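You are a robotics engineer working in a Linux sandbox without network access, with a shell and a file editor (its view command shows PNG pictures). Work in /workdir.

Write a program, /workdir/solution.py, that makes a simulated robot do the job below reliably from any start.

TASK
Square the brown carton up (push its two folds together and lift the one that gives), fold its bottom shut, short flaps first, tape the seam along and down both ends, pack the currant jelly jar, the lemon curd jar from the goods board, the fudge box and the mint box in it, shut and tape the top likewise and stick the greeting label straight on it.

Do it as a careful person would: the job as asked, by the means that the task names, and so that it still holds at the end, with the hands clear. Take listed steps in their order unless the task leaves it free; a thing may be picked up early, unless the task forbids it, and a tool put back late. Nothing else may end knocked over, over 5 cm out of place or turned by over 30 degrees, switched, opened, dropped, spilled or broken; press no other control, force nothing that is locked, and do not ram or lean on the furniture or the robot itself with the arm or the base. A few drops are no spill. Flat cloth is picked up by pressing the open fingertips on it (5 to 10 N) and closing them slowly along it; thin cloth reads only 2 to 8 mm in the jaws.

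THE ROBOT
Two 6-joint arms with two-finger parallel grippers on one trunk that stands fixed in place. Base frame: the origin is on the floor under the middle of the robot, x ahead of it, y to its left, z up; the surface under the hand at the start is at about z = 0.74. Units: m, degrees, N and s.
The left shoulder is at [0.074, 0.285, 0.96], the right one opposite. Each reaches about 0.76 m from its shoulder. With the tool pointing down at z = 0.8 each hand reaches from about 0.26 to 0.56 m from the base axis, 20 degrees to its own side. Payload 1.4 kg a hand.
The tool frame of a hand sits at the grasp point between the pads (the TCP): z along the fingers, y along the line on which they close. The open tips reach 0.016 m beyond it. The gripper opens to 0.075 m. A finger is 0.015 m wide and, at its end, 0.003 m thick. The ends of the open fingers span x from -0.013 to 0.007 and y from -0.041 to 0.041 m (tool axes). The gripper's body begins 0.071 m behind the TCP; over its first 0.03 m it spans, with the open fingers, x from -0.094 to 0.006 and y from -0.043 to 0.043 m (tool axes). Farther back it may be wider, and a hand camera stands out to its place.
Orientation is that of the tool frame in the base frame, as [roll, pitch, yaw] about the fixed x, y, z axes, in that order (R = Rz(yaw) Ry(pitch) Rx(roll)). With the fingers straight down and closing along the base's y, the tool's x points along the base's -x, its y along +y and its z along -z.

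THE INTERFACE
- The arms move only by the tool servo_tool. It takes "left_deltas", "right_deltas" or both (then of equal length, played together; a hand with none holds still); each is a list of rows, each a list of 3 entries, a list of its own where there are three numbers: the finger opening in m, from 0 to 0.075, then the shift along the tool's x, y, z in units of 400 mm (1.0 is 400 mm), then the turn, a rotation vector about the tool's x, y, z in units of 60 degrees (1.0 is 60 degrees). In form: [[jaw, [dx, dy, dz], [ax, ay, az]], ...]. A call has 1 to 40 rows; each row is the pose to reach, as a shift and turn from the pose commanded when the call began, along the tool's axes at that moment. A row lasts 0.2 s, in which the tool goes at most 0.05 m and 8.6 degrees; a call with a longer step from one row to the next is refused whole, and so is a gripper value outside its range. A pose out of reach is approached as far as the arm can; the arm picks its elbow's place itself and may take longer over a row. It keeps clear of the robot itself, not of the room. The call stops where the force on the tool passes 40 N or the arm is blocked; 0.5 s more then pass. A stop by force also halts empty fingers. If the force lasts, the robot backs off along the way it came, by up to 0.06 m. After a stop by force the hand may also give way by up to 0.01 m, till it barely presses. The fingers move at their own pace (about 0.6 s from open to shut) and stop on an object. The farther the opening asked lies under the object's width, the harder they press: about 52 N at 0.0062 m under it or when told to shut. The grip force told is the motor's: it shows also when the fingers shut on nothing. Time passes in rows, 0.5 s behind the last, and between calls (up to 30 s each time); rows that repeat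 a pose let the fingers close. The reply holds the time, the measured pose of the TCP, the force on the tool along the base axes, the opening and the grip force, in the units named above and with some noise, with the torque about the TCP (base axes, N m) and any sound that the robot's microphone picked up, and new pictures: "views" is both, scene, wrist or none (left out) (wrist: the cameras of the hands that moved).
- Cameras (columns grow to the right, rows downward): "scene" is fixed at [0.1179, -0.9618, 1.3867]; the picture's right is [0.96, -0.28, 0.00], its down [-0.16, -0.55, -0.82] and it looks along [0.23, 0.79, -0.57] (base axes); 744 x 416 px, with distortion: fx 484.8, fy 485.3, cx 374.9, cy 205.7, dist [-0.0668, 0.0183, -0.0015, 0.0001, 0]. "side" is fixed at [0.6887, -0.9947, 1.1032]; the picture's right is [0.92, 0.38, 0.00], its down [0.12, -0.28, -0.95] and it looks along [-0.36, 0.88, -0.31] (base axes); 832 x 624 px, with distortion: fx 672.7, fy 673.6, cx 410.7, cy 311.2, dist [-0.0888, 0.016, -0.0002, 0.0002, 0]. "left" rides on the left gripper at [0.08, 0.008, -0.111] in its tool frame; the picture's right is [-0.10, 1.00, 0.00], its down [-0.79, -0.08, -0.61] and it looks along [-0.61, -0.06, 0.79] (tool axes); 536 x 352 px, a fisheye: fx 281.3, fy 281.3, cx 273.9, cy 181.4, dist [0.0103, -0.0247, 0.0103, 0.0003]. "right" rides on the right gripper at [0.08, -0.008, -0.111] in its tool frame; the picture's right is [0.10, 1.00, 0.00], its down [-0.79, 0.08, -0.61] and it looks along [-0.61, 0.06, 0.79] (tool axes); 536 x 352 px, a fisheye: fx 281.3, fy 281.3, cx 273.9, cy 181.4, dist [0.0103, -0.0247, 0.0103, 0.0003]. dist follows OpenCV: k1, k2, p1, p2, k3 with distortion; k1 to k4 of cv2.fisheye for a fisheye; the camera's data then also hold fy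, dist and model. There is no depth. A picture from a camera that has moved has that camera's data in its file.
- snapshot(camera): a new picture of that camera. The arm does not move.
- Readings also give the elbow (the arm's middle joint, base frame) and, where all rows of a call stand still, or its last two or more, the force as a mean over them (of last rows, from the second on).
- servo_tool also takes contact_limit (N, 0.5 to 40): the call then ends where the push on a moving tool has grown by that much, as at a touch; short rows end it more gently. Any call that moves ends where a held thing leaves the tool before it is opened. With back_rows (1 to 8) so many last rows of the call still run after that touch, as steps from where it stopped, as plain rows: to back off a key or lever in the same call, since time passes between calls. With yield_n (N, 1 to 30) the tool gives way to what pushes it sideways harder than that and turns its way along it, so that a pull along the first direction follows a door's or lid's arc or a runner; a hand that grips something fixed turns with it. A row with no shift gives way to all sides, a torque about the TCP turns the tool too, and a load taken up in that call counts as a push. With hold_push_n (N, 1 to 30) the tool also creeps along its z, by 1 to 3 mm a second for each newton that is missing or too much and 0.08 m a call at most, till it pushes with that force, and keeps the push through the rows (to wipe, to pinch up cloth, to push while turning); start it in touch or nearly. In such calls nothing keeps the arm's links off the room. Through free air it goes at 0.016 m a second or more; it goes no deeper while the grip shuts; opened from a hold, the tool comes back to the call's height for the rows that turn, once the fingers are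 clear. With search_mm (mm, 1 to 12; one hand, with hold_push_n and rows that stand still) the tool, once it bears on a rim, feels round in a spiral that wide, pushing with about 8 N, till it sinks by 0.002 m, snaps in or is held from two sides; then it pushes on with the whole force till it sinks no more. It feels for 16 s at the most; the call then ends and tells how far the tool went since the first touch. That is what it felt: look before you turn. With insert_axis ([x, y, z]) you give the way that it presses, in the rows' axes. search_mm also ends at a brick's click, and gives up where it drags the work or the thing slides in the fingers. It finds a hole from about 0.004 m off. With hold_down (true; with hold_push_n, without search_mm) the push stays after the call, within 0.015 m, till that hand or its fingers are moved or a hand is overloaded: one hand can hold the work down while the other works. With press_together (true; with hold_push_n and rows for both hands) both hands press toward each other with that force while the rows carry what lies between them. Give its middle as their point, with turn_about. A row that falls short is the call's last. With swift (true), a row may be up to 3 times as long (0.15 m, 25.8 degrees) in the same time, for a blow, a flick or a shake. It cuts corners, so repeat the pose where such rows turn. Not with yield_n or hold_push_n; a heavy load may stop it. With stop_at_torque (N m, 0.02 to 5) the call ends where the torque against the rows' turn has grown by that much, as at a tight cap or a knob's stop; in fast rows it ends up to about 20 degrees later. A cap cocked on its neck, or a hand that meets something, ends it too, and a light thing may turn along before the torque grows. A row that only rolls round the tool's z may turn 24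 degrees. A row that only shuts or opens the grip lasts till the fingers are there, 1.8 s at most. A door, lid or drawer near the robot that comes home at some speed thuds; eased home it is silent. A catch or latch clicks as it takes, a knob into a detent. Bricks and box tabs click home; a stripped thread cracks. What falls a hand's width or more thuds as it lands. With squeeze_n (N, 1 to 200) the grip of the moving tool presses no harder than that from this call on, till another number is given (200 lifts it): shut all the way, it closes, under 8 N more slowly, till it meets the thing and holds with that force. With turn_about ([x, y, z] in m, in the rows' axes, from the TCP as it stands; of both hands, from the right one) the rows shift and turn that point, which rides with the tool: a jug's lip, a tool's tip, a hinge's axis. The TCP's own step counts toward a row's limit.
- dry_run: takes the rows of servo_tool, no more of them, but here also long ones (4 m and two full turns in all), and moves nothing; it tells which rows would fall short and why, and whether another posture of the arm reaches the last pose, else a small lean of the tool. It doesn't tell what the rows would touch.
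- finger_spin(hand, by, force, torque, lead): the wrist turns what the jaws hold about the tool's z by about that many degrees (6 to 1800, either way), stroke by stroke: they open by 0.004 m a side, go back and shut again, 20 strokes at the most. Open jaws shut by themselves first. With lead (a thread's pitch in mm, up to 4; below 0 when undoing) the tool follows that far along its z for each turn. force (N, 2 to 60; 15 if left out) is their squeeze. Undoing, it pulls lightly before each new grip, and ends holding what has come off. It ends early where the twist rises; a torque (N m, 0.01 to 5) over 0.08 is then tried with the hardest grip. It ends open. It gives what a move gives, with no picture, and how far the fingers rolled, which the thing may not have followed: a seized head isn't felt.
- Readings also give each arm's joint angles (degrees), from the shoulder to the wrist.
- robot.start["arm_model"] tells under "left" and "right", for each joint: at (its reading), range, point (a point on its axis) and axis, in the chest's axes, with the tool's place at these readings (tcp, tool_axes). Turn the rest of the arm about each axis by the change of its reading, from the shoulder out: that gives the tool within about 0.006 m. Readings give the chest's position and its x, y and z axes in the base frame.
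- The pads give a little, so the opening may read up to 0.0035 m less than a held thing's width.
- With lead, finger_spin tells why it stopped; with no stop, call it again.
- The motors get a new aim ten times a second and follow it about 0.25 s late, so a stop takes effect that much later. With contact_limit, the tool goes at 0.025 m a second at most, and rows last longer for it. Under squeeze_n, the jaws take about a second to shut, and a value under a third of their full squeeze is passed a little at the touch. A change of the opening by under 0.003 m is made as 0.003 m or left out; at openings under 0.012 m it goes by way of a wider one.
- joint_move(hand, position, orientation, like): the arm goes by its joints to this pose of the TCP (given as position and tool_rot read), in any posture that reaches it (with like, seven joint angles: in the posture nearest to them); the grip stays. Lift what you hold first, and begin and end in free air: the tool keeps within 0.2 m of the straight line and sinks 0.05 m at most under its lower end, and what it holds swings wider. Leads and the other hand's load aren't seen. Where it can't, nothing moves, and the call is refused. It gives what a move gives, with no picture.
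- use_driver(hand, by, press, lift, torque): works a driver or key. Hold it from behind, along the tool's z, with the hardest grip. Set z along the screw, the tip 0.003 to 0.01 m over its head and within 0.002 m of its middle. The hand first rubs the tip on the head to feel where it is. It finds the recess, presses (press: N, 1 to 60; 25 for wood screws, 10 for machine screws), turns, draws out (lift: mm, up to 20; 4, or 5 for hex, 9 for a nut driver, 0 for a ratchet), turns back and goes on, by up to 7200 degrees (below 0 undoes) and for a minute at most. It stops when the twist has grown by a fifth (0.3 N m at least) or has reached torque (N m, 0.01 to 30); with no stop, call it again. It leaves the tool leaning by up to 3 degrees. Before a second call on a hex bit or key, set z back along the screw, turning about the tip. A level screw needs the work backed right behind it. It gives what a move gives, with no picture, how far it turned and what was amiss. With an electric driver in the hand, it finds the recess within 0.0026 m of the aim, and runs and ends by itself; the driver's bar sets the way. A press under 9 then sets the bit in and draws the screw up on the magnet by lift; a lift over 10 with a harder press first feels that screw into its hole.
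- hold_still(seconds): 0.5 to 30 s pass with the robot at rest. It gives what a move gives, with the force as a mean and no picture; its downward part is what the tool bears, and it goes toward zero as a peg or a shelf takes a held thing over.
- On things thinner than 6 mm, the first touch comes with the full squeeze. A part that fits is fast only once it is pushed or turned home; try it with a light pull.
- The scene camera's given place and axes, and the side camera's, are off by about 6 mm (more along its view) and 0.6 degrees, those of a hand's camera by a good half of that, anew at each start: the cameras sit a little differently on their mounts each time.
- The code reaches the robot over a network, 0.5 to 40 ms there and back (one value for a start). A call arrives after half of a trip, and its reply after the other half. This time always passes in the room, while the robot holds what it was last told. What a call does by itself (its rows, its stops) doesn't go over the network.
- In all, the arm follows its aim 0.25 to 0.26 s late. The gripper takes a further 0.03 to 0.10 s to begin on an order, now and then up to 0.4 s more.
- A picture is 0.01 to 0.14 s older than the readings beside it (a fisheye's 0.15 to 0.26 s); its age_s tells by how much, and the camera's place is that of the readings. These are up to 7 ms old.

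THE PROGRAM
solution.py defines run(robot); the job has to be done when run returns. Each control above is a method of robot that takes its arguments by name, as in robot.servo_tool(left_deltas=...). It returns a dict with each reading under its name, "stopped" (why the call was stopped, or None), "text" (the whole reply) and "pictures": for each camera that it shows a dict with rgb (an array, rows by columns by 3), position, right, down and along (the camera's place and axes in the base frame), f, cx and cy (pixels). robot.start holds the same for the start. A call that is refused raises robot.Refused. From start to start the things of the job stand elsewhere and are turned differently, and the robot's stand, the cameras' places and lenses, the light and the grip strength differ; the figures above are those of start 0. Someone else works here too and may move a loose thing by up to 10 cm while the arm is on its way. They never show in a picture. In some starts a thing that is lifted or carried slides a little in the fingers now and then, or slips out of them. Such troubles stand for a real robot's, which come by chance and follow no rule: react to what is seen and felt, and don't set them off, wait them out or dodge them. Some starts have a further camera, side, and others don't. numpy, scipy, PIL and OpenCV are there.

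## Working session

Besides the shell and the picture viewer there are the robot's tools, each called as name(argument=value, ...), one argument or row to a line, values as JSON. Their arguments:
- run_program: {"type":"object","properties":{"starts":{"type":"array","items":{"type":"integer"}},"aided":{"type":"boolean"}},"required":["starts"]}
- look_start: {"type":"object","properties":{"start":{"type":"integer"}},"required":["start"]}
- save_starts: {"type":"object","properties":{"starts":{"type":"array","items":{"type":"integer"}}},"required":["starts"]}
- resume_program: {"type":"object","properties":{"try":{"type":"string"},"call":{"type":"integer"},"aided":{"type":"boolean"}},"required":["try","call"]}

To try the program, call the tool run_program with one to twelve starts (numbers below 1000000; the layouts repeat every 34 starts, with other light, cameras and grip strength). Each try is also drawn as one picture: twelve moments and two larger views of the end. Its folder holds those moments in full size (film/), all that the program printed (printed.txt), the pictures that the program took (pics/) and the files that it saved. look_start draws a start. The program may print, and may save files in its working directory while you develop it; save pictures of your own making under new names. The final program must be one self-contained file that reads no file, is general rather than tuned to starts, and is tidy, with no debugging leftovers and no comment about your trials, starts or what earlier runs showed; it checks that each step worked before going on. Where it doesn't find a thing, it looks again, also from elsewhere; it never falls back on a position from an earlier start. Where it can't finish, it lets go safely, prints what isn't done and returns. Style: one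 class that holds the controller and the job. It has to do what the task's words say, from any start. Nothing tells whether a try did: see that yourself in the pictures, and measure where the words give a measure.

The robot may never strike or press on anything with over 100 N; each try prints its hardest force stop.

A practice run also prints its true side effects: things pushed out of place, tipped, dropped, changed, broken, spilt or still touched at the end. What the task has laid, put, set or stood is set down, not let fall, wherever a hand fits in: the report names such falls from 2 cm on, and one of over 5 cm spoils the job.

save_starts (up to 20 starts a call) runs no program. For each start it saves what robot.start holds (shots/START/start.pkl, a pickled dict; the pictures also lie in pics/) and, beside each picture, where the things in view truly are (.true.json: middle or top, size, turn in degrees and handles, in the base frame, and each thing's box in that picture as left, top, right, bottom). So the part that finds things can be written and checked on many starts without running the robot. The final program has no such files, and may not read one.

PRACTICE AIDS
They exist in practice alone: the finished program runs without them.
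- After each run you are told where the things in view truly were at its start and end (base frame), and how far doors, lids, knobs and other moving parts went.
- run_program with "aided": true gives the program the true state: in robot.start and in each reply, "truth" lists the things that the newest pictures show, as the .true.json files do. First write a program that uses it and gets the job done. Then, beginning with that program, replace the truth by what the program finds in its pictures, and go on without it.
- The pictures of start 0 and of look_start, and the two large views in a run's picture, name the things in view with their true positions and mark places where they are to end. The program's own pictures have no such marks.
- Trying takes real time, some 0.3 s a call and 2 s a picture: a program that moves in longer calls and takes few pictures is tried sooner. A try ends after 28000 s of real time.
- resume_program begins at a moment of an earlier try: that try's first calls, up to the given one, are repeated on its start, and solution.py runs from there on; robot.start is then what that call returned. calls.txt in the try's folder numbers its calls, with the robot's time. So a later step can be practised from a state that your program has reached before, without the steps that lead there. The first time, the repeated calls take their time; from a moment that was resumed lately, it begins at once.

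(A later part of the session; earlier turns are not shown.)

```bash
cd /workdir; cat src/50_fit.py src/55_scene.py src/60_see.py
```

```text
    # ------------------------------------------------------------------ matching shapes to pictures

    @staticmethod
    def tones(rgb):
        """Redness, blueness and lightness of colours, on a log scale."""
        return np.log(rgb.astype(np.float32) + 10) @ np.float32([[1, 0, 0], [-1, -1, 1], [0, 1, 0]])

    def slopes(self, rgb):
        """Colour gradients as complex numbers (down the rows + i along them), in units of the picture's grain."""
        tones = cv2.GaussianBlur(self.tones(rgb) * np.float32([1.5, 1.5, 1]), (0, 0), 0.9)
        slopes = cv2.Sobel(tones, -1, 0, 1) + np.complex64(1j) * cv2.Sobel(tones, -1, 1, 0)
        return slopes / (2 * np.median(np.linalg.norm(slopes[::3, ::3], axis=-1)) + 0.004)

    @staticmethod
    def edge_field(slopes, floor=1.0):
        """Strength and doubled direction of the edges, much the same for faint and for strong ones."""
        field = (slopes ** 2).sum(-1) / (cv2.GaussianBlur((np.abs(slopes) ** 2).sum(-1), (0, 0), 2.5) + floor)
        field = np.dstack([field.real, field.imag]).astype(np.float32)
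        return field - cv2.GaussianBlur(field, (0, 0), 8)

    @staticmethod
    def outline(parts, spacing=0.006):
        """Points and directions along the edges of boxes and the upper rims of round parts."""
        points, ways = [], []
        for part in parts:
            half = part.half
            if part.rounding:
                axes = spin(2, np.linspace(0, 360, int(9 * half[0] / spacing) + 6, endpoint=False))
                lines = [(axes @ (half * [1, 0, 1]), axes[..., 1])]
            else:
                lines = []
                for axis, signs in itertools.product(np.flatnonzero(half > 0.005), [(1, 1), (1, -1), (-1, 1), (-1, -1)]):
                    count, way = int(2 * half[axis] / spacing), np.eye(3)[axis]
                    along = ((np.arange(count) + 0.5) * 2 / count - 1)[:, None] * way
                    if axis or signs[1] not in part.seamless:
                        lines.append((half * (np.insert(signs, axis, 0) + along), np.tile(way, (count, 1))))
            points += [place(part.frame, line) for line, _ in lines]
            ways += [way @ part.frame[:3, :3].T for _, way in lines]
        return np.vstack(points), np.vstack(ways)

    @staticmethod
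    def in_sight(eye, points, solids):
        """Which points have no solid between them and the eye."""
        free = np.ones(len(points), bool)
        for solid in solids:
            start = (points - solid.frame[:3, 3]) @ solid.frame[:3, :3]
            way = (eye - points) @ solid.frame[:3, :3] + 1e-12
            half = solid.half - 0.0002 - np.array([0.3, 0.3, 0]) * solid.rounding
            times = np.array([(-half - start) / way, (half - start) / way])
            enter, leave = times.min(0).max(1), times.max(0).min(1)
            free &= (enter > leave) | (leave < 0) | (enter > 1)
        return free

    def sighted(self, view, points, ways, solids):
        """Which edge points a picture shows, and the doubled direction across each edge there."""
        uv = self.project(view, points)
        along = (self.project(view, points + 0.001 * ways) - uv) @ [1j, 1]
        seen = self.resample(view, points[None])[1][0] & self.in_sight(view.frame[:3, 3], points, solids)
        seen &= np.abs(along) * np.linalg.norm(points - view.frame[:3, 3], axis=1) > 0.0003 * view.focal[0]
        across = -(along[seen] / np.abs(along[seen])) ** 2
        return seen, np.c_[across.real, across.imag]

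    def support(self, view, points, across, blur=0.0):
        """How well edge points [option, point] lie on a picture's edges, blurred by so many metres."""
        if not view.fields:
            view.fields[0] = self.edge_field(self.slopes(view.rgb))
        width = round(blur * view.focal[0] / np.linalg.norm(points[0].mean(0) - view.frame[:3, 3]))
        if width not in view.fields:
            view.fields[width] = cv2.GaussianBlur(view.fields[0], (0, 0), width) * np.hypot(1, width / 1.3)
        values, seen = self.resample(view, points, view.fields[width])
        return (values * across).sum(-1) * seen

    def occluders(self, name):
        return [box for key, box in self.obstacles.items() if not key.startswith((name, "table", "leaflet"))]

    def match(self, views, name, parts, frame, reach=0.012, turn=6.0, finest=0.0015, plane=np.eye(3)):
        """Slide and turn a shape in a plane until its edges lie on the pictures': its frame and how well it fits."""
        steps = np.array(list(itertools.product(range(-3, 4), range(-3, 4), range(-3, 4) if turn else [0]))) / 3
        while True:
            local, ways = self.outline(parts, 0.006 if reach < 0.006 else 0.012)
            frames = pose(frame[:3, 3] + steps * [reach, reach, 0] @ plane.T,
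                          plane @ spin(2, steps[:, 2] * turn) @ plane.T @ frame[:3, :3])
            solids = self.posed(parts, frame) + self.occluders(name)
            total, count = np.zeros(len(steps)), 0
            for view in views:
                seen, across = self.sighted(view, place(frame, local), ways @ frame[:3, :3].T, solids)
                if seen.any():
                    total += self.support(view, place(frames, local[seen]), across, reach / 4).sum(1)
                    count += seen.sum()
            frame = frames[np.argmax(total - 1e-6 * np.abs(steps).sum(1))]
            if reach < finest:
                return frame, total.max() / (count + 0.1 * len(local))
            reach, turn = reach / 2.5, turn / 2.5

    @staticmethod
    def posed(parts, frame):
        return [block(frame @ part.frame, 2 * part.half, part.rounding, part.seamless) for part in parts]

    def level_field(self, views, points):
        """The edges that all pictures agree on at a level grid of points."""
        total, weights = 0, 0.5
        for view in views:
            rgb, seen = self.resample(view, points)
            steep = unit(view.frame[:3, 3] - points)[..., 2]
            weight = cv2.erode(np.float32(seen * np.clip(3 * steep - 1, 0, 1)), np.ones((5, 5)))[..., None]
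            if weight.any():
                tones = cv2.GaussianBlur(self.tones(rgb) * np.float32([1.5, 1.5, 1]), (0, 0), 0.7)
                slopes = cv2.Sobel(tones, -1, 0, 1) + np.complex64(1j) * cv2.Sobel(tones, -1, 1, 0)
                total = total + weight * slopes / np.hypot(np.linalg.norm(slopes, axis=-1, keepdims=True), 0.15)
                weights = weights + weight
        return self.edge_field(total / weights + np.zeros(points.shape), 0.03)

    def likely_places(self, views, parts, frame, reach, turns):
        """Frames within reach of a given one at which a shape's top outline is seen, the likeliest first."""
        points, ways = self.outline(self.posed(parts, frame), 0.002)
        top = (points[:, 2] > points[:, 2].max() - 0.013) & (np.abs(ways[:, 2]) < 0.2)
        top &= self.in_sight(frame[:3, 3] + 50 * UP, points, self.posed(parts, frame))
        level, points, ways = points[top, 2].mean(), (points[top] - frame[:3, 3]) @ [1, 1j, 0], ways[top] @ [1, 1j, 0]
        step = max(0.002, np.abs(points).max() / 65)
        half = int(np.abs(points).max() / step) + 3
        far = np.broadcast_to(reach, 2) + half * step
        grid = self.grid(pose(np.r_[frame[:2, 3], level]), (-far[0], far[0]), (-far[1], far[1]), step)
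        field = cv2.GaussianBlur(self.level_field(views, grid), (0, 0), 0.8)
        angles = np.arange(-turns, turns + 0.01, 2.5 * np.degrees(1 / half))
        scores = []
        for turn in np.exp(1j * np.radians(angles)):
            at, across = points * turn / step + half * (1 + 1j), -(ways * turn) ** 2 / len(points)
            pattern = np.zeros((2 * half + 1, 2 * half + 1, 2), np.float32)
            np.add.at(pattern, (np.rint(at.real).astype(int), np.rint(at.imag).astype(int)), np.c_[across.real, across.imag])
            scores.append(cv2.matchTemplate(field, pattern, cv2.TM_CCORR))
        best, which = np.max(scores, 0), np.argmax(scores, 0)
        peaks = sorted(zip(*np.nonzero(best >= cv2.dilate(best, np.ones((9, 9))))), key=lambda at: -best[at])[:25]
        return [(pose(np.r_[grid[i + half, j + half, :2], frame[2, 3]], spin(2, angles[which[i, j]]) @ frame[:3, :3]),
                 best[i, j]) for i, j in peaks]

    def hue_share(self, views, frame, hues):
        """For those in view of some points (in a frame) that should each have a hue: the share of pictures that agree."""
        shares = []
        for hue, point in hues:
            points, agree = self.grid(pose(place(frame, point)), (-0.005, 0.006), (-0.005, 0.006), 0.005), [[0] * 3]
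            for view in views:
                rgb, seen = self.resample(view, points)
                agree.append((self.tones(rgb[seen]) - self.wood[view.name]) @ HUES[hue] > 1)
            shares += [np.concatenate(agree).mean()] * (sum(map(len, agree)) > 3)
        return shares or [0.0 if hues else 1.0]

    # ------------------------------------------------------------------ the things on the table

    def parts(self, name):
        return list(self.plates(self.shear, self.bends).values()) if name == "carton" else SHAPES[name][0]

    def forget(self, name):
        """A thing that is in the hand, or gone, is no obstacle."""
        self.obstacles = {key: box for key, box in self.obstacles.items() if not key.startswith(name)}

    def note(self, name, frame):
        """Record where a thing stands."""
        self.forget(name)
        self.at[name] = frame
        parts = self.plates(self.shear, self.bends) if name == "carton" else dict(enumerate(self.parts(name)))
        if name == "tape gun":
            parts["frame"] = block(pose([0.06, -0.035, 0.029], spin(2, -25)), [0.12, 0.05, 0.058])
        if name == "label":
            self.obstacles["feeder"] = block(frame @ pose([0.0255, 0, 0.037]), [0.118, 0.12, 0.074])
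        self.obstacles.update(zip((f"{name} {key}" for key in parts), self.posed(parts.values(), frame)))

    def search(self, views, name, frame, reach, turns=None):
        """The best place for a thing within reach of a frame, or None where the pictures do not show it."""
        parts, hues, period = SHAPES.get(name, (self.parts(name), [], 360))
        places = self.likely_places(views, parts, frame, reach, period / 2 if turns is None else turns)
        if name == "label":
            places += [(at @ pose(matrix=spin(2, 180)), score) for at, score in places]
        taken = [at[:2, 3] for other, at in self.at.items() if other not in (name, "carton", "goods board")]
        rated = [(score ** 2 * min(share + 0.1, 0.4), at) for at, score in places
                 if all(np.linalg.norm(at[:2, 3] - spot) > 0.045 for spot in taken)
                 for share in [min(self.hue_share(views, at, hues))] if share > 0.1]
        return max(rated, key=lambda pair: pair[0])[1] if rated else None

    def confirm(self, views, name, frame, reach=0.012):
        """A thing's exact frame if it stands within reach of the given one, else None."""
        if frame is None:
            return None
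        parts, hues, period = SHAPES.get(name, (self.parts(name), [], 360))
        frame, fit = self.match(views, name, parts, frame, reach, 500 * reach * (period > 0))
        return frame if fit > (0.33 if max(self.hue_share(views, frame, hues)) > 0.1 else 0.6) else None

    def take_stock(self, views, points):
        """Find the table's edge, the leaflet and all the things of the job."""
        wood = self.grid(pose(TABLE * UP), (0.35, 0.65), (-0.6, 0.3), 0.01)
        for hand in HANDS:
            samples = [self.resample(view, wood) for view in views if view.name == hand]
            self.wood[hand] = np.median(np.vstack([self.tones(rgb[seen]) for rgb, seen in samples]), 0)
        nearest = np.sort(points[self.on_table(points, True), 0])[2]
        rim = self.grid(pose(TABLE * UP), (nearest - 0.07, nearest + 0.03), (-0.6, 0.2), 0.003)
        self.edge = rim[self.level_field(views, rim)[2:-6, :, 0].mean(1).argmax() + 2, 0, 0]
        self.obstacles["table"] = brick([self.edge + 0.5, 0, TABLE - 0.1], [1.0, 2.0, 0.2])
        self.note_leaflet(points)
        for name in ("tape gun", "label", "fudge box", "mint box", "currant jelly jar", "lemon curd jar", "carton"):
            start = pose([0.5, -0.15, TABLE + BOARD * (name in GOODS)])
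            if name == "carton":
                start = self.lying(start)
            for spot in (None, (0.4, 0.15), (0.4, -0.4), (0.6, 0.1), (0.55, -0.25), (0.3, -0.1)):
                if spot:
                    views = views + [self.lookout("left" if spot[1] > -0.15 else "right", np.r_[spot, TABLE])]
                frame = self.search(views, name, start, (0.35, 0.6))
                frame = self.confirm(views, name, frame, 0.005)
                if frame is not None:
                    self.note(name, frame)
                    break
            else:
                raise Unfinished(f"the {name} is not found")
        middle = pose(np.r_[np.mean([self.at[name][:2, 3] for name in GOODS], 0), TABLE], self.at["mint box"][:3, :3])
        self.note("goods board", self.match(views, "goods board", self.parts("goods board"), middle, 0.008, 3)[0])

    def note_leaflet(self, points):
        """The leaflet is the largest leaning plane among the points above the table."""
        points = points[(np.abs(points - [0.75, -0.3, TABLE + 0.17]) < [0.3, 0.4, 0.15]).all(1)]
        if len(points) < 30:
            return
        a, b, c = points[np.random.default_rng(0).integers(len(points), size=(3, 500))]
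        normals = unit(np.cross(b - a, c - a) + 1e-9 * UP)
        inside = (np.abs(((points - a[:, None]) * normals[:, None]).sum(-1)) < 0.003) & (np.abs(normals[:, 2:]) < 0.8)
        points = points[inside[inside.sum(1).argmax()]]
        normal = np.linalg.svd(points - points.mean(0))[2][2]
        face = pose(points.mean(0), aim(normal * np.sign(normal[2]), UP))
        low, high = np.percentile(place(inverse(face), points)[:, 1], [3, 97])
        middle = [(TABLE + 0.12 - face[2, 3]) / face[2, 0], (low + high) / 2, -0.05]
        self.obstacles["leaflet"] = block(face @ pose(middle), [0.38, max(high - low + 0.12, 0.47), 0.1])

    def lookout(self, hand, target, distance=0.3, steepness=60, earlier=(), dip=20):
        """Take a picture of a point from a clear posture, as unlike the earlier ones as can be."""
        azimuth = heading(target - self.base[hand])
        axes = attitude(*np.meshgrid(azimuth + np.arange(-75, 76, 15), np.arange(-45, 61, 15),
                                     np.arange(-120, 121, 30))).reshape(-1, 3, 3)
        sight = np.tile(axes @ spin(1, -dip)[:, 2], (2, 1))
        away = np.repeat([distance, 1.25 * distance], len(axes))
        eyes = target - away[:, None] * sight
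        tools = pose(eyes - np.tile(axes @ self.mount[hand][:3, 3], (2, 1)), np.tile(axes, (2, 1, 1)))
        effort = np.abs(self.solve(hand, tools)[0] - self.goal[hand]).max(1)
        cost = (np.degrees(np.arcsin(-sight[:, 2])) - steepness) ** 2 / 40000 + 0.1 * (away - distance) + 0.004 * effort
        for view in earlier:
            cost = cost + 0.05 * np.maximum(sight @ unit(target - view.frame[:3, 3]) - 0.6, 0)
        best = self.choose(hand, tools[:, None], cost, enough=0.045, jaw=0)[0]
        self.go(hand, tools[best], 0, hold=2)
        return self.snap(hand)

    def locate(self, name, hand):
        """Look a thing up afresh; it may have been moved."""
        views, last = [], self.at[name]
        for attempt in range(5):
            spot = last[:3, 3] + 0.04 * UP - (0.04 * last[:3, 0] if name == "tape gun" else 0)
            views.append(self.lookout(hand, spot, 0.24 + 0.05 * min(attempt, 2), earlier=views))
            frame = self.confirm(views, name, last)
            if frame is None and attempt:
                levels = {last[2, 3]} | ({TABLE, TABLE + BOARD} if name in GOODS else set())
                found = [self.search(views, name, shifted(last, (z - last[2, 3]) * UP), 0.1 + 0.03 * attempt)
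                         for z in levels]
                frame = next((f for f in (self.confirm(views, name, at, 0.008) for at in found) if f is not None), None)
            if frame is not None:
                self.note(name, frame)
                return frame
        raise Unfinished(f"the {name} is not found again")

    def reach_for(self, name, plan, jaw, back):
        """Bring an open hand just short of a thing and look that it is still there: the plan, made exact."""
        for attempt in range(4):
            frame, chosen = self.at[name], plan()
            hand, near = chosen.hand, backed(frame @ chosen.grip, back)
            self.make_way(hand, near)
            self.go(hand, near, jaw)
            self.settle(hand)
            seen = self.confirm([self.snap(hand)], name, frame, 0.008)
            if seen is not None:
                self.note(name, seen)
                return chosen
            if np.abs(self.locate(name, hand) - frame)[:2, 3].max() < 0.005 and attempt:
                self.go(hand, near, jaw)
                self.settle(hand)
                return chosen
        raise Unfinished(f"the {name} is not where the hand looks for it")

    # ------------------------------------------------------------------ the carton's shape

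    @staticmethod
    def wall(side, shear):
        """A wall's frame (x along it, y outward, z toward the top) in the carton's, and its length."""
        sign, slant = 1 if side in ("front", "right") else -1, spin(2, shear)
        if side in ("front", "back"):
            middle, out, length = sign * WIDTH / 2 * slant[:, 1], sign * EY, LENGTH
        else:
            middle, out, length = sign * LENGTH / 2 * EX, sign * slant[:, 0], WIDTH
        return pose(middle + CARD / 2 * out, np.stack([np.cross(out, UP), out, UP], 1)), length

    def flap(self, end, side, angle, shear):
        """A flap's frame (x along its hinge, y outward, z toward its rim) in the carton's."""
        wall = self.wall(side, shear)[0] @ pose(matrix=spin(1, 90 - 90 * ENDS[end]))
        return wall @ pose(HINGE[side] * UP, spin(0, angle))

    def plates(self, shear, bends):
        """The carton's walls and flaps by name, in its own frame."""
        plates = {}
        for side in HINGE:
            wall, length = self.wall(side, shear)
            plates[side] = block(wall, [length, CARD, 2 * HINGE[side]], 0, [ENDS[e] for e in ENDS if abs(bends[e, side]) < 15])
            for end in ENDS:
                middle = self.flap(end, side, bends[end, side], shear) @ pose(FLAP / 2 * UP)
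                plates[f"{end} {side}"] = block(middle, [length - 0.004, CARD, FLAP], 0, [-1])
        return plates

    def lying(self, frame, shear=FLAT):
        """The carton's frame when it lies on its front wall, with the seam along a frame's x."""
        height = TABLE + CARD + WIDTH / 2 * np.cos(np.radians(shear))
        return pose(np.r_[frame[:2, 3], height], spin(2, heading(frame[:3, 0])) @ spin(0, -90))

    def agreement(self, views, parts, others=(), blur=0.001):
        """How much of the outline of some parts the pictures show."""
        points, ways = self.outline(parts)
        total = 0.0
        for view in views:
            seen, across = self.sighted(view, points, ways, list(parts) + list(others) + self.occluders("carton"))
            if seen.any():
                total += (self.support(view, points[None, seen], across, blur) - 0.1).sum()
        return total

    def sheared(self, frame, shear):
        """The carton's frame at another shear; a carton that lies keeps its lowest wall in place."""
        moved = (spin(2, self.shear) - spin(2, shear))[:, 1] * WIDTH / 2
        return frame @ pose(moved * np.round(-frame[2, 1]))

    def size_up(self, views, frame, reach=0.005, slack=0, flaps=()):
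        """Fit the carton's place, its shear within some slack and some flaps' bends: its frame and how well it fits."""
        def fitted(shear, finest):
            parts = list(self.plates(shear, self.bends).values())
            return self.match(views, "carton", parts, self.sheared(frame, shear), reach, 400 * reach, finest) + (shear,)

        for step, finest in ((7, 0.011), (2, 0.003)):
            shears = np.unique(np.clip(self.shear + step * np.arange(-(slack // step), slack // step + 1), -45, FLAT))
            frame, fit, self.shear = max((fitted(shear, finest) for shear in shears), key=lambda found: found[1])
            reach, slack = min(reach, 0.006), min(slack, 4)
            for key in flaps:
                name = " ".join(key)
                others = self.posed([p for k, p in self.plates(self.shear, self.bends).items() if k != name], frame)
                angles = np.arange(-12, 100, 4) if step > 2 else self.bends[key] + np.arange(-5, 6)
                self.bends[key] = max(angles, key=lambda angle: self.agreement(
                    views, self.posed([self.plates(self.shear, {**self.bends, key: angle})[name]], frame), others,
                    0.0002 * step) - 0.03 * abs(angle - self.bends[key]))
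        return fitted(self.shear, 0.0015)[:2]

    def recognise(self, views, guesses, slack, flaps):
        """Take the carton's place and shape from pictures, near one of some frames if need be; False if unsure."""
        shape = self.shear, self.bends

        def sized_up(frame, reach):
            self.shear, self.bends = shape[0], dict(shape[1])
            return self.size_up(views, frame, reach, slack, flaps) + (self.shear, self.bends)

        found = [sized_up(guesses[0], 0.025)]
        if found[0][1] < SURE + 0.15:
            shapes = [list(self.plates(shape[0] + more, shape[1]).values()) for more in ((0, -12, 12) if slack else (0,))]
            places = [self.match(views, "carton", parts, at, 0.015, 6, 0.016) for guess in guesses for parts in shapes
                      for at, _ in self.likely_places(views, parts, guess, 0.15, 90)[:8]]
            found += [sized_up(at, 0.015) for at, _ in sorted(places, key=lambda pair: -pair[1])[:3]]
        frame, fit, self.shear, self.bends = max(found, key=lambda entry: entry[1])
        self.last_fit = fit
        sure = fit > SURE - 0.08 * (np.abs(frame - guesses[0]) < [0.09, 0.09, 0.09, 0.015]).all()
        if sure:
            self.note("carton", frame)
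        else:
            self.shear, self.bends = shape
        return sure

    def inspect(self, expected, slack=0, flaps=(), otherwise=()):
        """Measure the carton from fresh pictures; it may have slid, tipped or been moved."""
        views = []
        self.note("carton", expected)
        for attempt in range(3):
            for hand in HANDS:
                views.append(self.lookout(hand, expected[:3, 3], 0.35 + 0.03 * attempt, 54, views, 27))
            views += [self.snap("scene")] if attempt == 1 else []
            if self.recognise(views, [expected, *otherwise], slack + 21 * attempt * (slack > 0), flaps):
                return
        raise Unfinished("the carton is not as it should be")
```

```bash
cd /workdir; cat src/70_square.py src/72_carry.py
```

```text
    # ------------------------------------------------------------------ squaring up

    def ground(self, frame):
        """A frame on the table at a lying carton's left fold: x toward its right fold, y toward its top."""
        fold = place(frame, self.wall("front", self.shear)[0][:3, 3] - LENGTH / 2 * EX)
        return pose(np.r_[fold[:2], TABLE], spin(2, heading(frame[:3, 0])))

    @staticmethod
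    def fold_arc(ground, angles):
        """Where a fingertip meets the right fold as the right wall is raised."""
        angles = np.asarray(angles, float)
        return place(ground, [LENGTH, -0.106, 0] + WIDTH * spin(1, -angles)[..., 0]) + 0.001 * UP

    def room(self, points, but=("carton",)):
        """Least distance of points [..., point] from the things on the table."""
        others = [box for name, box in self.obstacles.items() if not name.startswith(but + ("table",))]
        return np.min([self.distance(points, box).min(-1) for box in others], 0)

    def plan_squaring(self, frame):
        """The left fingertip pins the strip of the front flap that sticks out, the right one swings the fold up."""
        ground = self.ground(frame)
        along, lean, tilt, roll = options([0.12, 0.1, 0.08], [36, 41], np.arange(-49, 22, 7), [0, 180])
        axes = spin(1, tilt) @ spin(0, lean) @ DOWN @ spin(2, roll)
        corner = np.c_[np.where(axes[:, 2, 0] < 0, 0.006, -0.005), 0.003 * np.sign(axes[:, 1, 1]), TIP + 0 * lean]
        pins = pose(np.outer(along, EX), axes) @ pose(-corner)
        steps = np.stack([ground @ shifted(pins, [0, y, 0.007]) for y in (-0.143, -0.123)], 1)
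        swept = block(ground @ pose([0.13, 0.008, 0.08]), [0.46, 0.25, 0.16])
        cost = 0.03 * (0.12 - along) + 0.00003 * np.abs(tilt) + 0.0003 * (lean - 36)
        pin, pin_worth = self.choose("left", steps, cost, 0.008, jaw=0, skip=FINGERTIPS, ignore=["carton"],
                                     other=False, extra=[swept])
        lean, tilt, roll = options([8, 16, 24], np.arange(-50, 51, 10), [90, -90])
        axes = ground[:3, :3] @ spin(0, tilt) @ spin(1, lean) @ DOWN @ spin(2, roll)
        arc = self.fold_arc(ground, [2, 2, 45, 90, 133]) + np.outer([0.015, 0, 0, 0, 0], ground[:3, 0])
        swing, swing_worth = self.stance("right", arc, axes, 0.00002 * np.abs(tilt) + 0.0001 * np.abs(lean - 16), 0.008,
                                         ignore=["carton"], other=self.solve("left", steps[pin, 1])[0])
        return SimpleNamespace(pin=pins[pin], corner=corner[pin], swing=swing, worth=min(pin_worth, swing_worth))

    def squaring_place(self):
        """The nearest place for the flat carton at which it can be squared and then picked up."""
        frame = self.at["carton"]
        x, y, yaw = options(np.arange(-0.1, 0.17, 0.02), np.arange(-0.12, 0.13, 0.02), np.arange(-135, -74, 7.5))
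        turn = wrap(yaw - heading(frame[:3, 0]))
        effort = np.r_[0, 0.03 + np.hypot(x, y) + 0.0015 * np.abs(turn)]
        moves, turn = np.vstack([0 * UP, np.c_[x, y, 0 * x]]), np.r_[0, turn]
        rim = lattice(np.linspace(-0.18, 0.18, 11), [0], np.linspace(-0.128, 0.128, 9))
        overbent = lattice([1 / 3, 2 / 3, 1], np.linspace(-0.12, 0.12, 7)) @ [[-0.1, -0.11, 0], [0, 0, 1]] - 0.18 * EX
        way = [pose(frame[:3, 3] + t * moves, spin(2, t * turn) @ frame[:3, :3]) for t in (0.25, 0.5, 0.75, 1)]
        frames, first = way[-1], min(self.room(place(frame, rim)), 0.015)
        slack = np.min([self.room(place(part, rim)) - first for part in way]
                       + [self.room(place(frames, overbent)) - 0.012, frames[:, 0, 3] - self.edge - 0.12], 0)
        rated = []
        for k in np.argsort(effort - 10 * np.minimum(slack, 0))[:150]:
            worth = min(slack[k] + 0.006, self.plan_squaring(frames[k]).worth)
            if worth > 0:
                tube, shear, self.shear = self.sheared(frames[k], SPRUNG), self.shear, SPRUNG
                worth = min(worth, self.plan_carry(tube, self.work_places("bottom")).worth)
                self.shear = shear
            if worth > 0.004:
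                return frames[k]
            rated.append((worth - 0.01 * effort[k], k))
        return frames[max(rated)[1]]

    def drag(self, target):
        """Slide the flat carton toward a frame under two pressing fingertips, turning it by 45 degrees at most."""
        frame = self.at["carton"]
        share = 45 / max(45, abs(wrap(heading(target[:3, 0]) - heading(frame[:3, 0]))))
        frames = [blend(frame, target, t) for t in np.linspace(0, share, 4)]
        spots = lattice(np.arange(-0.15, 0.16, 0.03), [-0.004], np.arange(-0.09, 0.1, 0.03))
        ways = np.stack([place(f, spots) for f in frames], 1)
        strain = {h: (np.abs(np.linalg.norm((ways - self.base[h])[..., :2], axis=-1) - 0.42).max(1) ** 2
                      + np.maximum(0.33 - ways[..., 0].min(1), 0)) for h in HANDS}
        apart = (ways[:, None, :, 1] - ways[None, :, :, 1]).min(-1)
        chosen = np.argmin(strain["left"][:, None] + strain["right"] + np.maximum(0.17 - apart, 0))
        ways, tools, other = dict(zip(HANDS, ways[list(divmod(chosen, len(spots)))])), {}, False
        for hand in HANDS:
            axes, _ = self.stance(hand, ways[hand], cost=0.02 * STANCES[:, 2, 2], ignore=["carton"], other=other)
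            tools[hand] = tip_at(ways[hand], axes)
            other = self.solve(hand, tools[hand])[0]
        self.make_way("left", tools["left"])
        for hand in HANDS:
            self.go(hand, shifted(tools[hand][0], 0.015 * UP), 0)
        self.line(*(tools[h][0] for h in HANDS), speed=0.02)
        self.lean(left=-7 * UP, right=-7 * UP)
        push = {h: [2.5 * unit(ways[h][k + 1] - ways[h][k] + 1e-9) - 7 * UP for k in (0, 1, 2, 2)] for h in HANDS}
        self.line(*(tools[h][1:] for h in HANDS), speed=0.04, push=push)
        self.lean(left=0 * UP, right=0 * UP)
        self.line(*(shifted(self.aimed(h), 0.04 * UP) for h in HANDS))
        self.inspect(frames[-1])

    def pin_and_swing(self, lift):
        """Open the lying carton past square, so that its creases set; give up where it slips or does not give."""
        frame = self.at["carton"]
        plan, ground, start = self.plan_squaring(frame), self.ground(frame), 90 - self.shear
        right, top = ground[:3, 0], ground[:3, 1]

        def pin(y, z):
            return ground @ shifted(plan.pin, [0, y, z + lift])

        def fold(angles, away=0.0):
            return tip_at(self.fold_arc(ground, angles) + away * unit(2 * right + UP), plan.swing)

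        self.make_way("right", fold(start))
        self.go("right", shifted(fold(start, 0.025), 0.03 * UP), 0)
        self.go("left", pin(-0.143, 0.022), 0)
        self.line(left=pin(-0.14, 0.007), speed=0.03)
        self.settle("left", within=0.001)
        self.line(left=pin(-0.118, 0.008), speed=0.02, hold=1)
        self.bearing["left"] = plan.corner
        self.line(left=pin(-0.118, 0.005 - lift), speed=0.02, push={"left": -3 * UP})
        self.lean(left=-12 * UP)
        seen, fit = self.size_up([self.snap(h) for h in HANDS], shifted(frame, 0.003 * top), 0.01)
        if fit > SURE:
            frame, ground = seen, self.ground(seen)
        self.line(right=shifted(fold(start), 0.012 * right), speed=0.04)
        self.settle("right")
        self.line(right=fold(start), speed=0.02)
        reached = start
        for angle in [start] + [a for a in (10, 20, 35, 55, 75, 95, 115, 133) if a > start + 4]:
            out, onward = (ground[:3, :3] @ spin(1, -angle)).T[[0, 2]]
            force = np.interp(angle, [0, 90, 110], [-7, -3, 0]) * out + np.interp(angle, [2, 20, 90], [0, 4, 3]) * onward
            went = self.line([self.aimed("left")], [fold(angle)], speed=0.06, hold=3 if angle == start else 1,
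                             push={"right": force, "left": -12 * UP - (force @ right) * right})
            if not went or np.linalg.norm(self.miss("right")) > 0.03 or self.miss("right") @ out < -0.013:
                break
            reached = angle
        back = np.linspace(reached, max(reached - 48, start), 4)[1:]
        self.line(right=fold(back), speed=0.08, push={"right": [0 * UP] * 3})
        self.line(right=fold(back[-1], 0.04))
        self.lean(left=0 * UP)
        self.line(left=shifted(self.aimed("left"), 0.02 * UP - 0.015 * top), speed=0.05)
        self.bearing["left"] = TIP * UP
        shear = min(self.shear, 148 - reached)
        frame, self.shear = self.sheared(frame, shear), shear
        self.inspect(frame, slack=21)

    def square(self):
        for lift in (0, -0.002, 0.002, -0.004, 0.004, 0):
            for stroke in range(5 if self.shear > 80 else 0):
                target = self.squaring_place()
                if np.abs(target - self.at["carton"]).max() < 0.001:
                    break
                self.drag(target)
            self.pin_and_swing(lift)
            if self.shear < 28:
                return
        raise Unfinished("the carton does not open")

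    # ------------------------------------------------------------------ carrying the empty carton

    def work_places(self, end):
        """Frames of the standing carton, that end up, at which both arms can work on it, and what each costs."""
        x, y = options(np.arange(0.39, 0.5, 0.015), np.arange(-0.36, 0.01, 0.015))
        yaw = 114.5 + np.degrees(np.arctan2(y + 0.3, x - 0.06)) * 0.7
        spots = pose(np.c_[x, y, 0 * x + TABLE + 0.02], spin(2, yaw))
        needed = np.vstack([lattice([-0.15, 0.15], np.linspace(-0.09, 0.09, 7), [0.02]),
                            lattice(np.linspace(-0.11, 0.11, 7), [-0.15, 0.1], [-0.015])])
        room = self.room(place(spots, needed), ("carton", "tape gun") + self.packed)
        cost = (np.hypot(2 * (x - 0.44), y + 0.13) + 8 * np.maximum(0.02 - room, 0)
                + 8 * np.maximum(self.edge + 0.115 - x, 0))
        best = np.argmin(cost)
        height = TABLE + (0.127 if end == "bottom" else SHUT)
        return [(pose([x[best], y[best], height], spin(2, yaw[best] + turn + half) @ spin(0, 90 - 90 * ENDS[end])),
                 0.0002 * abs(turn)) for turn in (0, -10, 10, 25, 45, -30, 65, -55, 90) for half in (0, 180)]

    def flap_grips(self, side, reach=(0.052,), slants=np.arange(-70, 71, 10)):
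        """Tool poses, in a flap's frame, that take it by its faces, and the choices that they stand for."""
        half = self.wall(side, 0)[1] / 2 - 0.02
        choice = options(np.linspace(-half, half, 7), reach, slants, [0, 180])
        along, reach, slant, roll = choice
        return tip_at(np.c_[along, 0 * along, reach], spin(1, slant) @ DOWN @ spin(2, roll)), choice

    def plan_carry(self, frame, targets):
        """How to take the carton by a flap and set it down at the best of some frames with their costs."""
        plates, plans = self.plates(self.shear, self.bends).values(), []
        for side in HINGE:
            grips, (along, _, slant, _) = self.flap_grips(side, [0.05])
            flap, later = (self.flap("bottom", side, self.bends["bottom", side], s) for s in (self.shear, min(self.shear, RELAXED)))
            fit = np.minimum(self.fitting(flap @ grips, plates, 0.04), 0.01)
            grips, along, fit = grips[fit > 0.003], along[fit > 0.003], fit[fit > 0.003]
            rim = place(frame @ flap, FLAP * UP)
            swivels = [0] if abs((frame @ flap)[2, 0]) < 0.8 else [0, -12, 12, -24, 24]
            swung = pose(rim, spin(2, swivels)) @ pose(-rim) @ frame
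            taken, grips = (swung[:, None] @ flap @ grips).reshape(-1, 4, 4), later @ grips
            steps = np.stack([backed(taken, 0.045), taken, shifted(taken, 0.04 * UP)], 1)
            cramped = np.maximum(0.01 - self.room(place(swung, self.outline(plates, 0.03)[0])), 0)
            cost = ((0.00012 + cramped)[:, None] * np.abs(swivels)[:, None] + 0.05 * np.abs(along)).ravel()
            for hand in HANDS:
                ends = np.array([[at @ grips, shifted(at @ grips, 0.02 * UP)] for at, _ in targets])
                ease = np.minimum(self.solve(hand, ends)[1].min(1), 10) * 0.001
                prices = np.array([price for _, price in targets])
                goal = np.argmax(ease - prices[:, None] - (ease < 0.003), 0)
                enough = np.minimum(fit, 2 * ease[goal, np.arange(len(grips))])
                total = cost + np.tile(prices[goal], len(swivels))
                best, worth = self.choose(hand, steps, total, np.tile(enough, len(swivels)), jaw=0.05,
                                          ignore=["carton"], other=False)
                swivel, k = swivels[best // len(grips)], best % len(grips)
                plans.append(SimpleNamespace(hand=hand, side=side, tool=taken[best], grip=grips[k], swivel=swivel,
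                                             target=targets[goal[k]][0], worth=worth, merit=worth - total[best]))
        return max(plans, key=lambda plan: plan.merit)

    def off_flap(self, hand, tool, end, side):
        """The nearest pose, along the fingers or toward the rim, at which a hand is clear of a flap."""
        flap = self.obstacles[f"carton {end} {side}"]
        ways = unit(np.outer([0, 1, 2, 3], flap.frame[:3, 2]) - np.outer([3, 2, 1, 0], tool[:3, 2]))
        shifts = (np.arange(0.03, 0.1, 0.008)[:, None, None] * ways).reshape(-1, 3)
        tools = pose(tool[:3, 3] + shifts, tool[:3, :3])
        off = np.minimum(self.fitting(tools, [flap], 0), 0.012)
        return tools[self.choose(hand, tools[:, None], 0.05 * np.linalg.norm(shifts, axis=1), off, jaw=0.03, other=False)[0]]

    def take_flap(self, hand, tool, end, side, jaw):
        """Grip a flap by its faces; where the fingers shut on something else, let go and say False."""
        near = self.off_flap(hand, tool, end, side)
        self.go(hand, near, jaw)
        self.settle(hand)
        if self.line(**{hand: tool}, speed=0.05):
            self.settle(hand, within=0.004, tries=1)
            if jaw > 0.04:
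                self.grip(hand, 0, squeeze_n=20)
            if 0.0013 < self.grip(hand, 0, squeeze_n=200) < 0.005:
                return True
        self.leave(hand, jaw, near)
        return False

    def grasp(self, hand, tool, width, squeeze, back):
        """Move an open hand on to a pose and shut it; where it does not hold that width, draw back and say False."""
        jaw = self.jaw[hand]
        if self.line(**{hand: tool}, speed=0.06):
            self.settle(hand, within=0.003, tries=1)
            if np.linalg.norm(self.miss(hand)) < 0.009 and abs(self.grip(hand, 0, squeeze_n=squeeze) - width) < 0.005:
                return True
        self.leave(hand, jaw, backed(tool, back))
        return False

    def leave(self, hand, jaw, clear):
        """Open the fingers and draw them away to a pose."""
        self.load[hand], self.bearing[hand] = None, TIP * UP
        self.grip(hand, jaw, push={hand: 0 * UP})
        self.line(**{hand: clear}, speed=0.08)

    def carry(self, targets):
        """Take the empty carton by a flap and stand it at one of some frames."""
        frame = self.at["carton"]
        plan = self.plan_carry(frame, targets)
        hand, goal, relaxed = plan.hand, plan.target @ plan.grip, min(self.shear, RELAXED)
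        self.rest(MATE[hand])
        if not self.take_flap(hand, plan.tool, "bottom", plan.side, 0.06 if plan.swivel else 0.04):
            return self.inspect(frame, slack=14)
        corners = lattice([-0.095, 0, 0.095], [-0.066, 0, 0.066], [-0.115, -0.04, 0.04, 0.115])
        self.take("carton", hand, inverse(plan.grip), 0.1, np.c_[corners, 0 * corners[:, 0] + 0.012])
        self.line(**{hand: shifted(plan.tool, 0.04 * UP)}, speed=0.05)
        self.go(hand, shifted(goal, 0.02 * UP), speed=0.15)
        self.settle(hand, within=0.004, tries=1)
        self.line(**{hand: goal}, speed=0.03)
        self.shear = relaxed
        self.note("carton", plan.target)
        self.load[hand] = None
        self.leave(hand, 0.035, self.off_flap(hand, goal, "bottom", plan.side))
        self.inspect(plan.target, slack=14)

    def take(self, name, hand, in_hand, mass, balls, centre=(0, 0, 0)):
        """Record that a hand bears a thing: its frame in the tool's, its mass and balls that cover it."""
        self.forget(name)
        self.load[hand] = SimpleNamespace(name=name, frame=in_hand, mass=mass, centre=place(in_hand, centre),
                                          balls=np.c_[place(in_hand, balls[:, :3]), balls[:, 3]])

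    def bring(self, end, within=0.02, degrees=7):
        """Stand the carton, that end up, where both arms can work on it, its x axis to the left."""
        for attempt in range(6):
            targets = self.work_places(end)
            frame, best = self.at["carton"], targets[0][0]
            if (frame[2, 2] * ENDS[end] > 0.9 and np.linalg.norm(frame[:2, 3] - best[:2, 3]) < within * (1 + attempt / 4)
                    and abs(wrap(heading(frame[:3, 0]) - heading(best[:3, 0]), 180)) < degrees * (1 + attempt / 4)):
                break
            if max(self.bends["bottom", side] for side in HINGE) > 30:
                self.shove(best)
            else:
                self.carry(targets)
        else:
            raise Unfinished("the carton cannot be stood where it is to be worked on")
        if frame[:3, 0] @ best[:3, 0] < 0:
            self.bends = {(e, OPPOSITE[side]): bend for (e, side), bend in self.bends.items()}
            self.note("carton", frame @ pose(matrix=spin(2, 180)))
```

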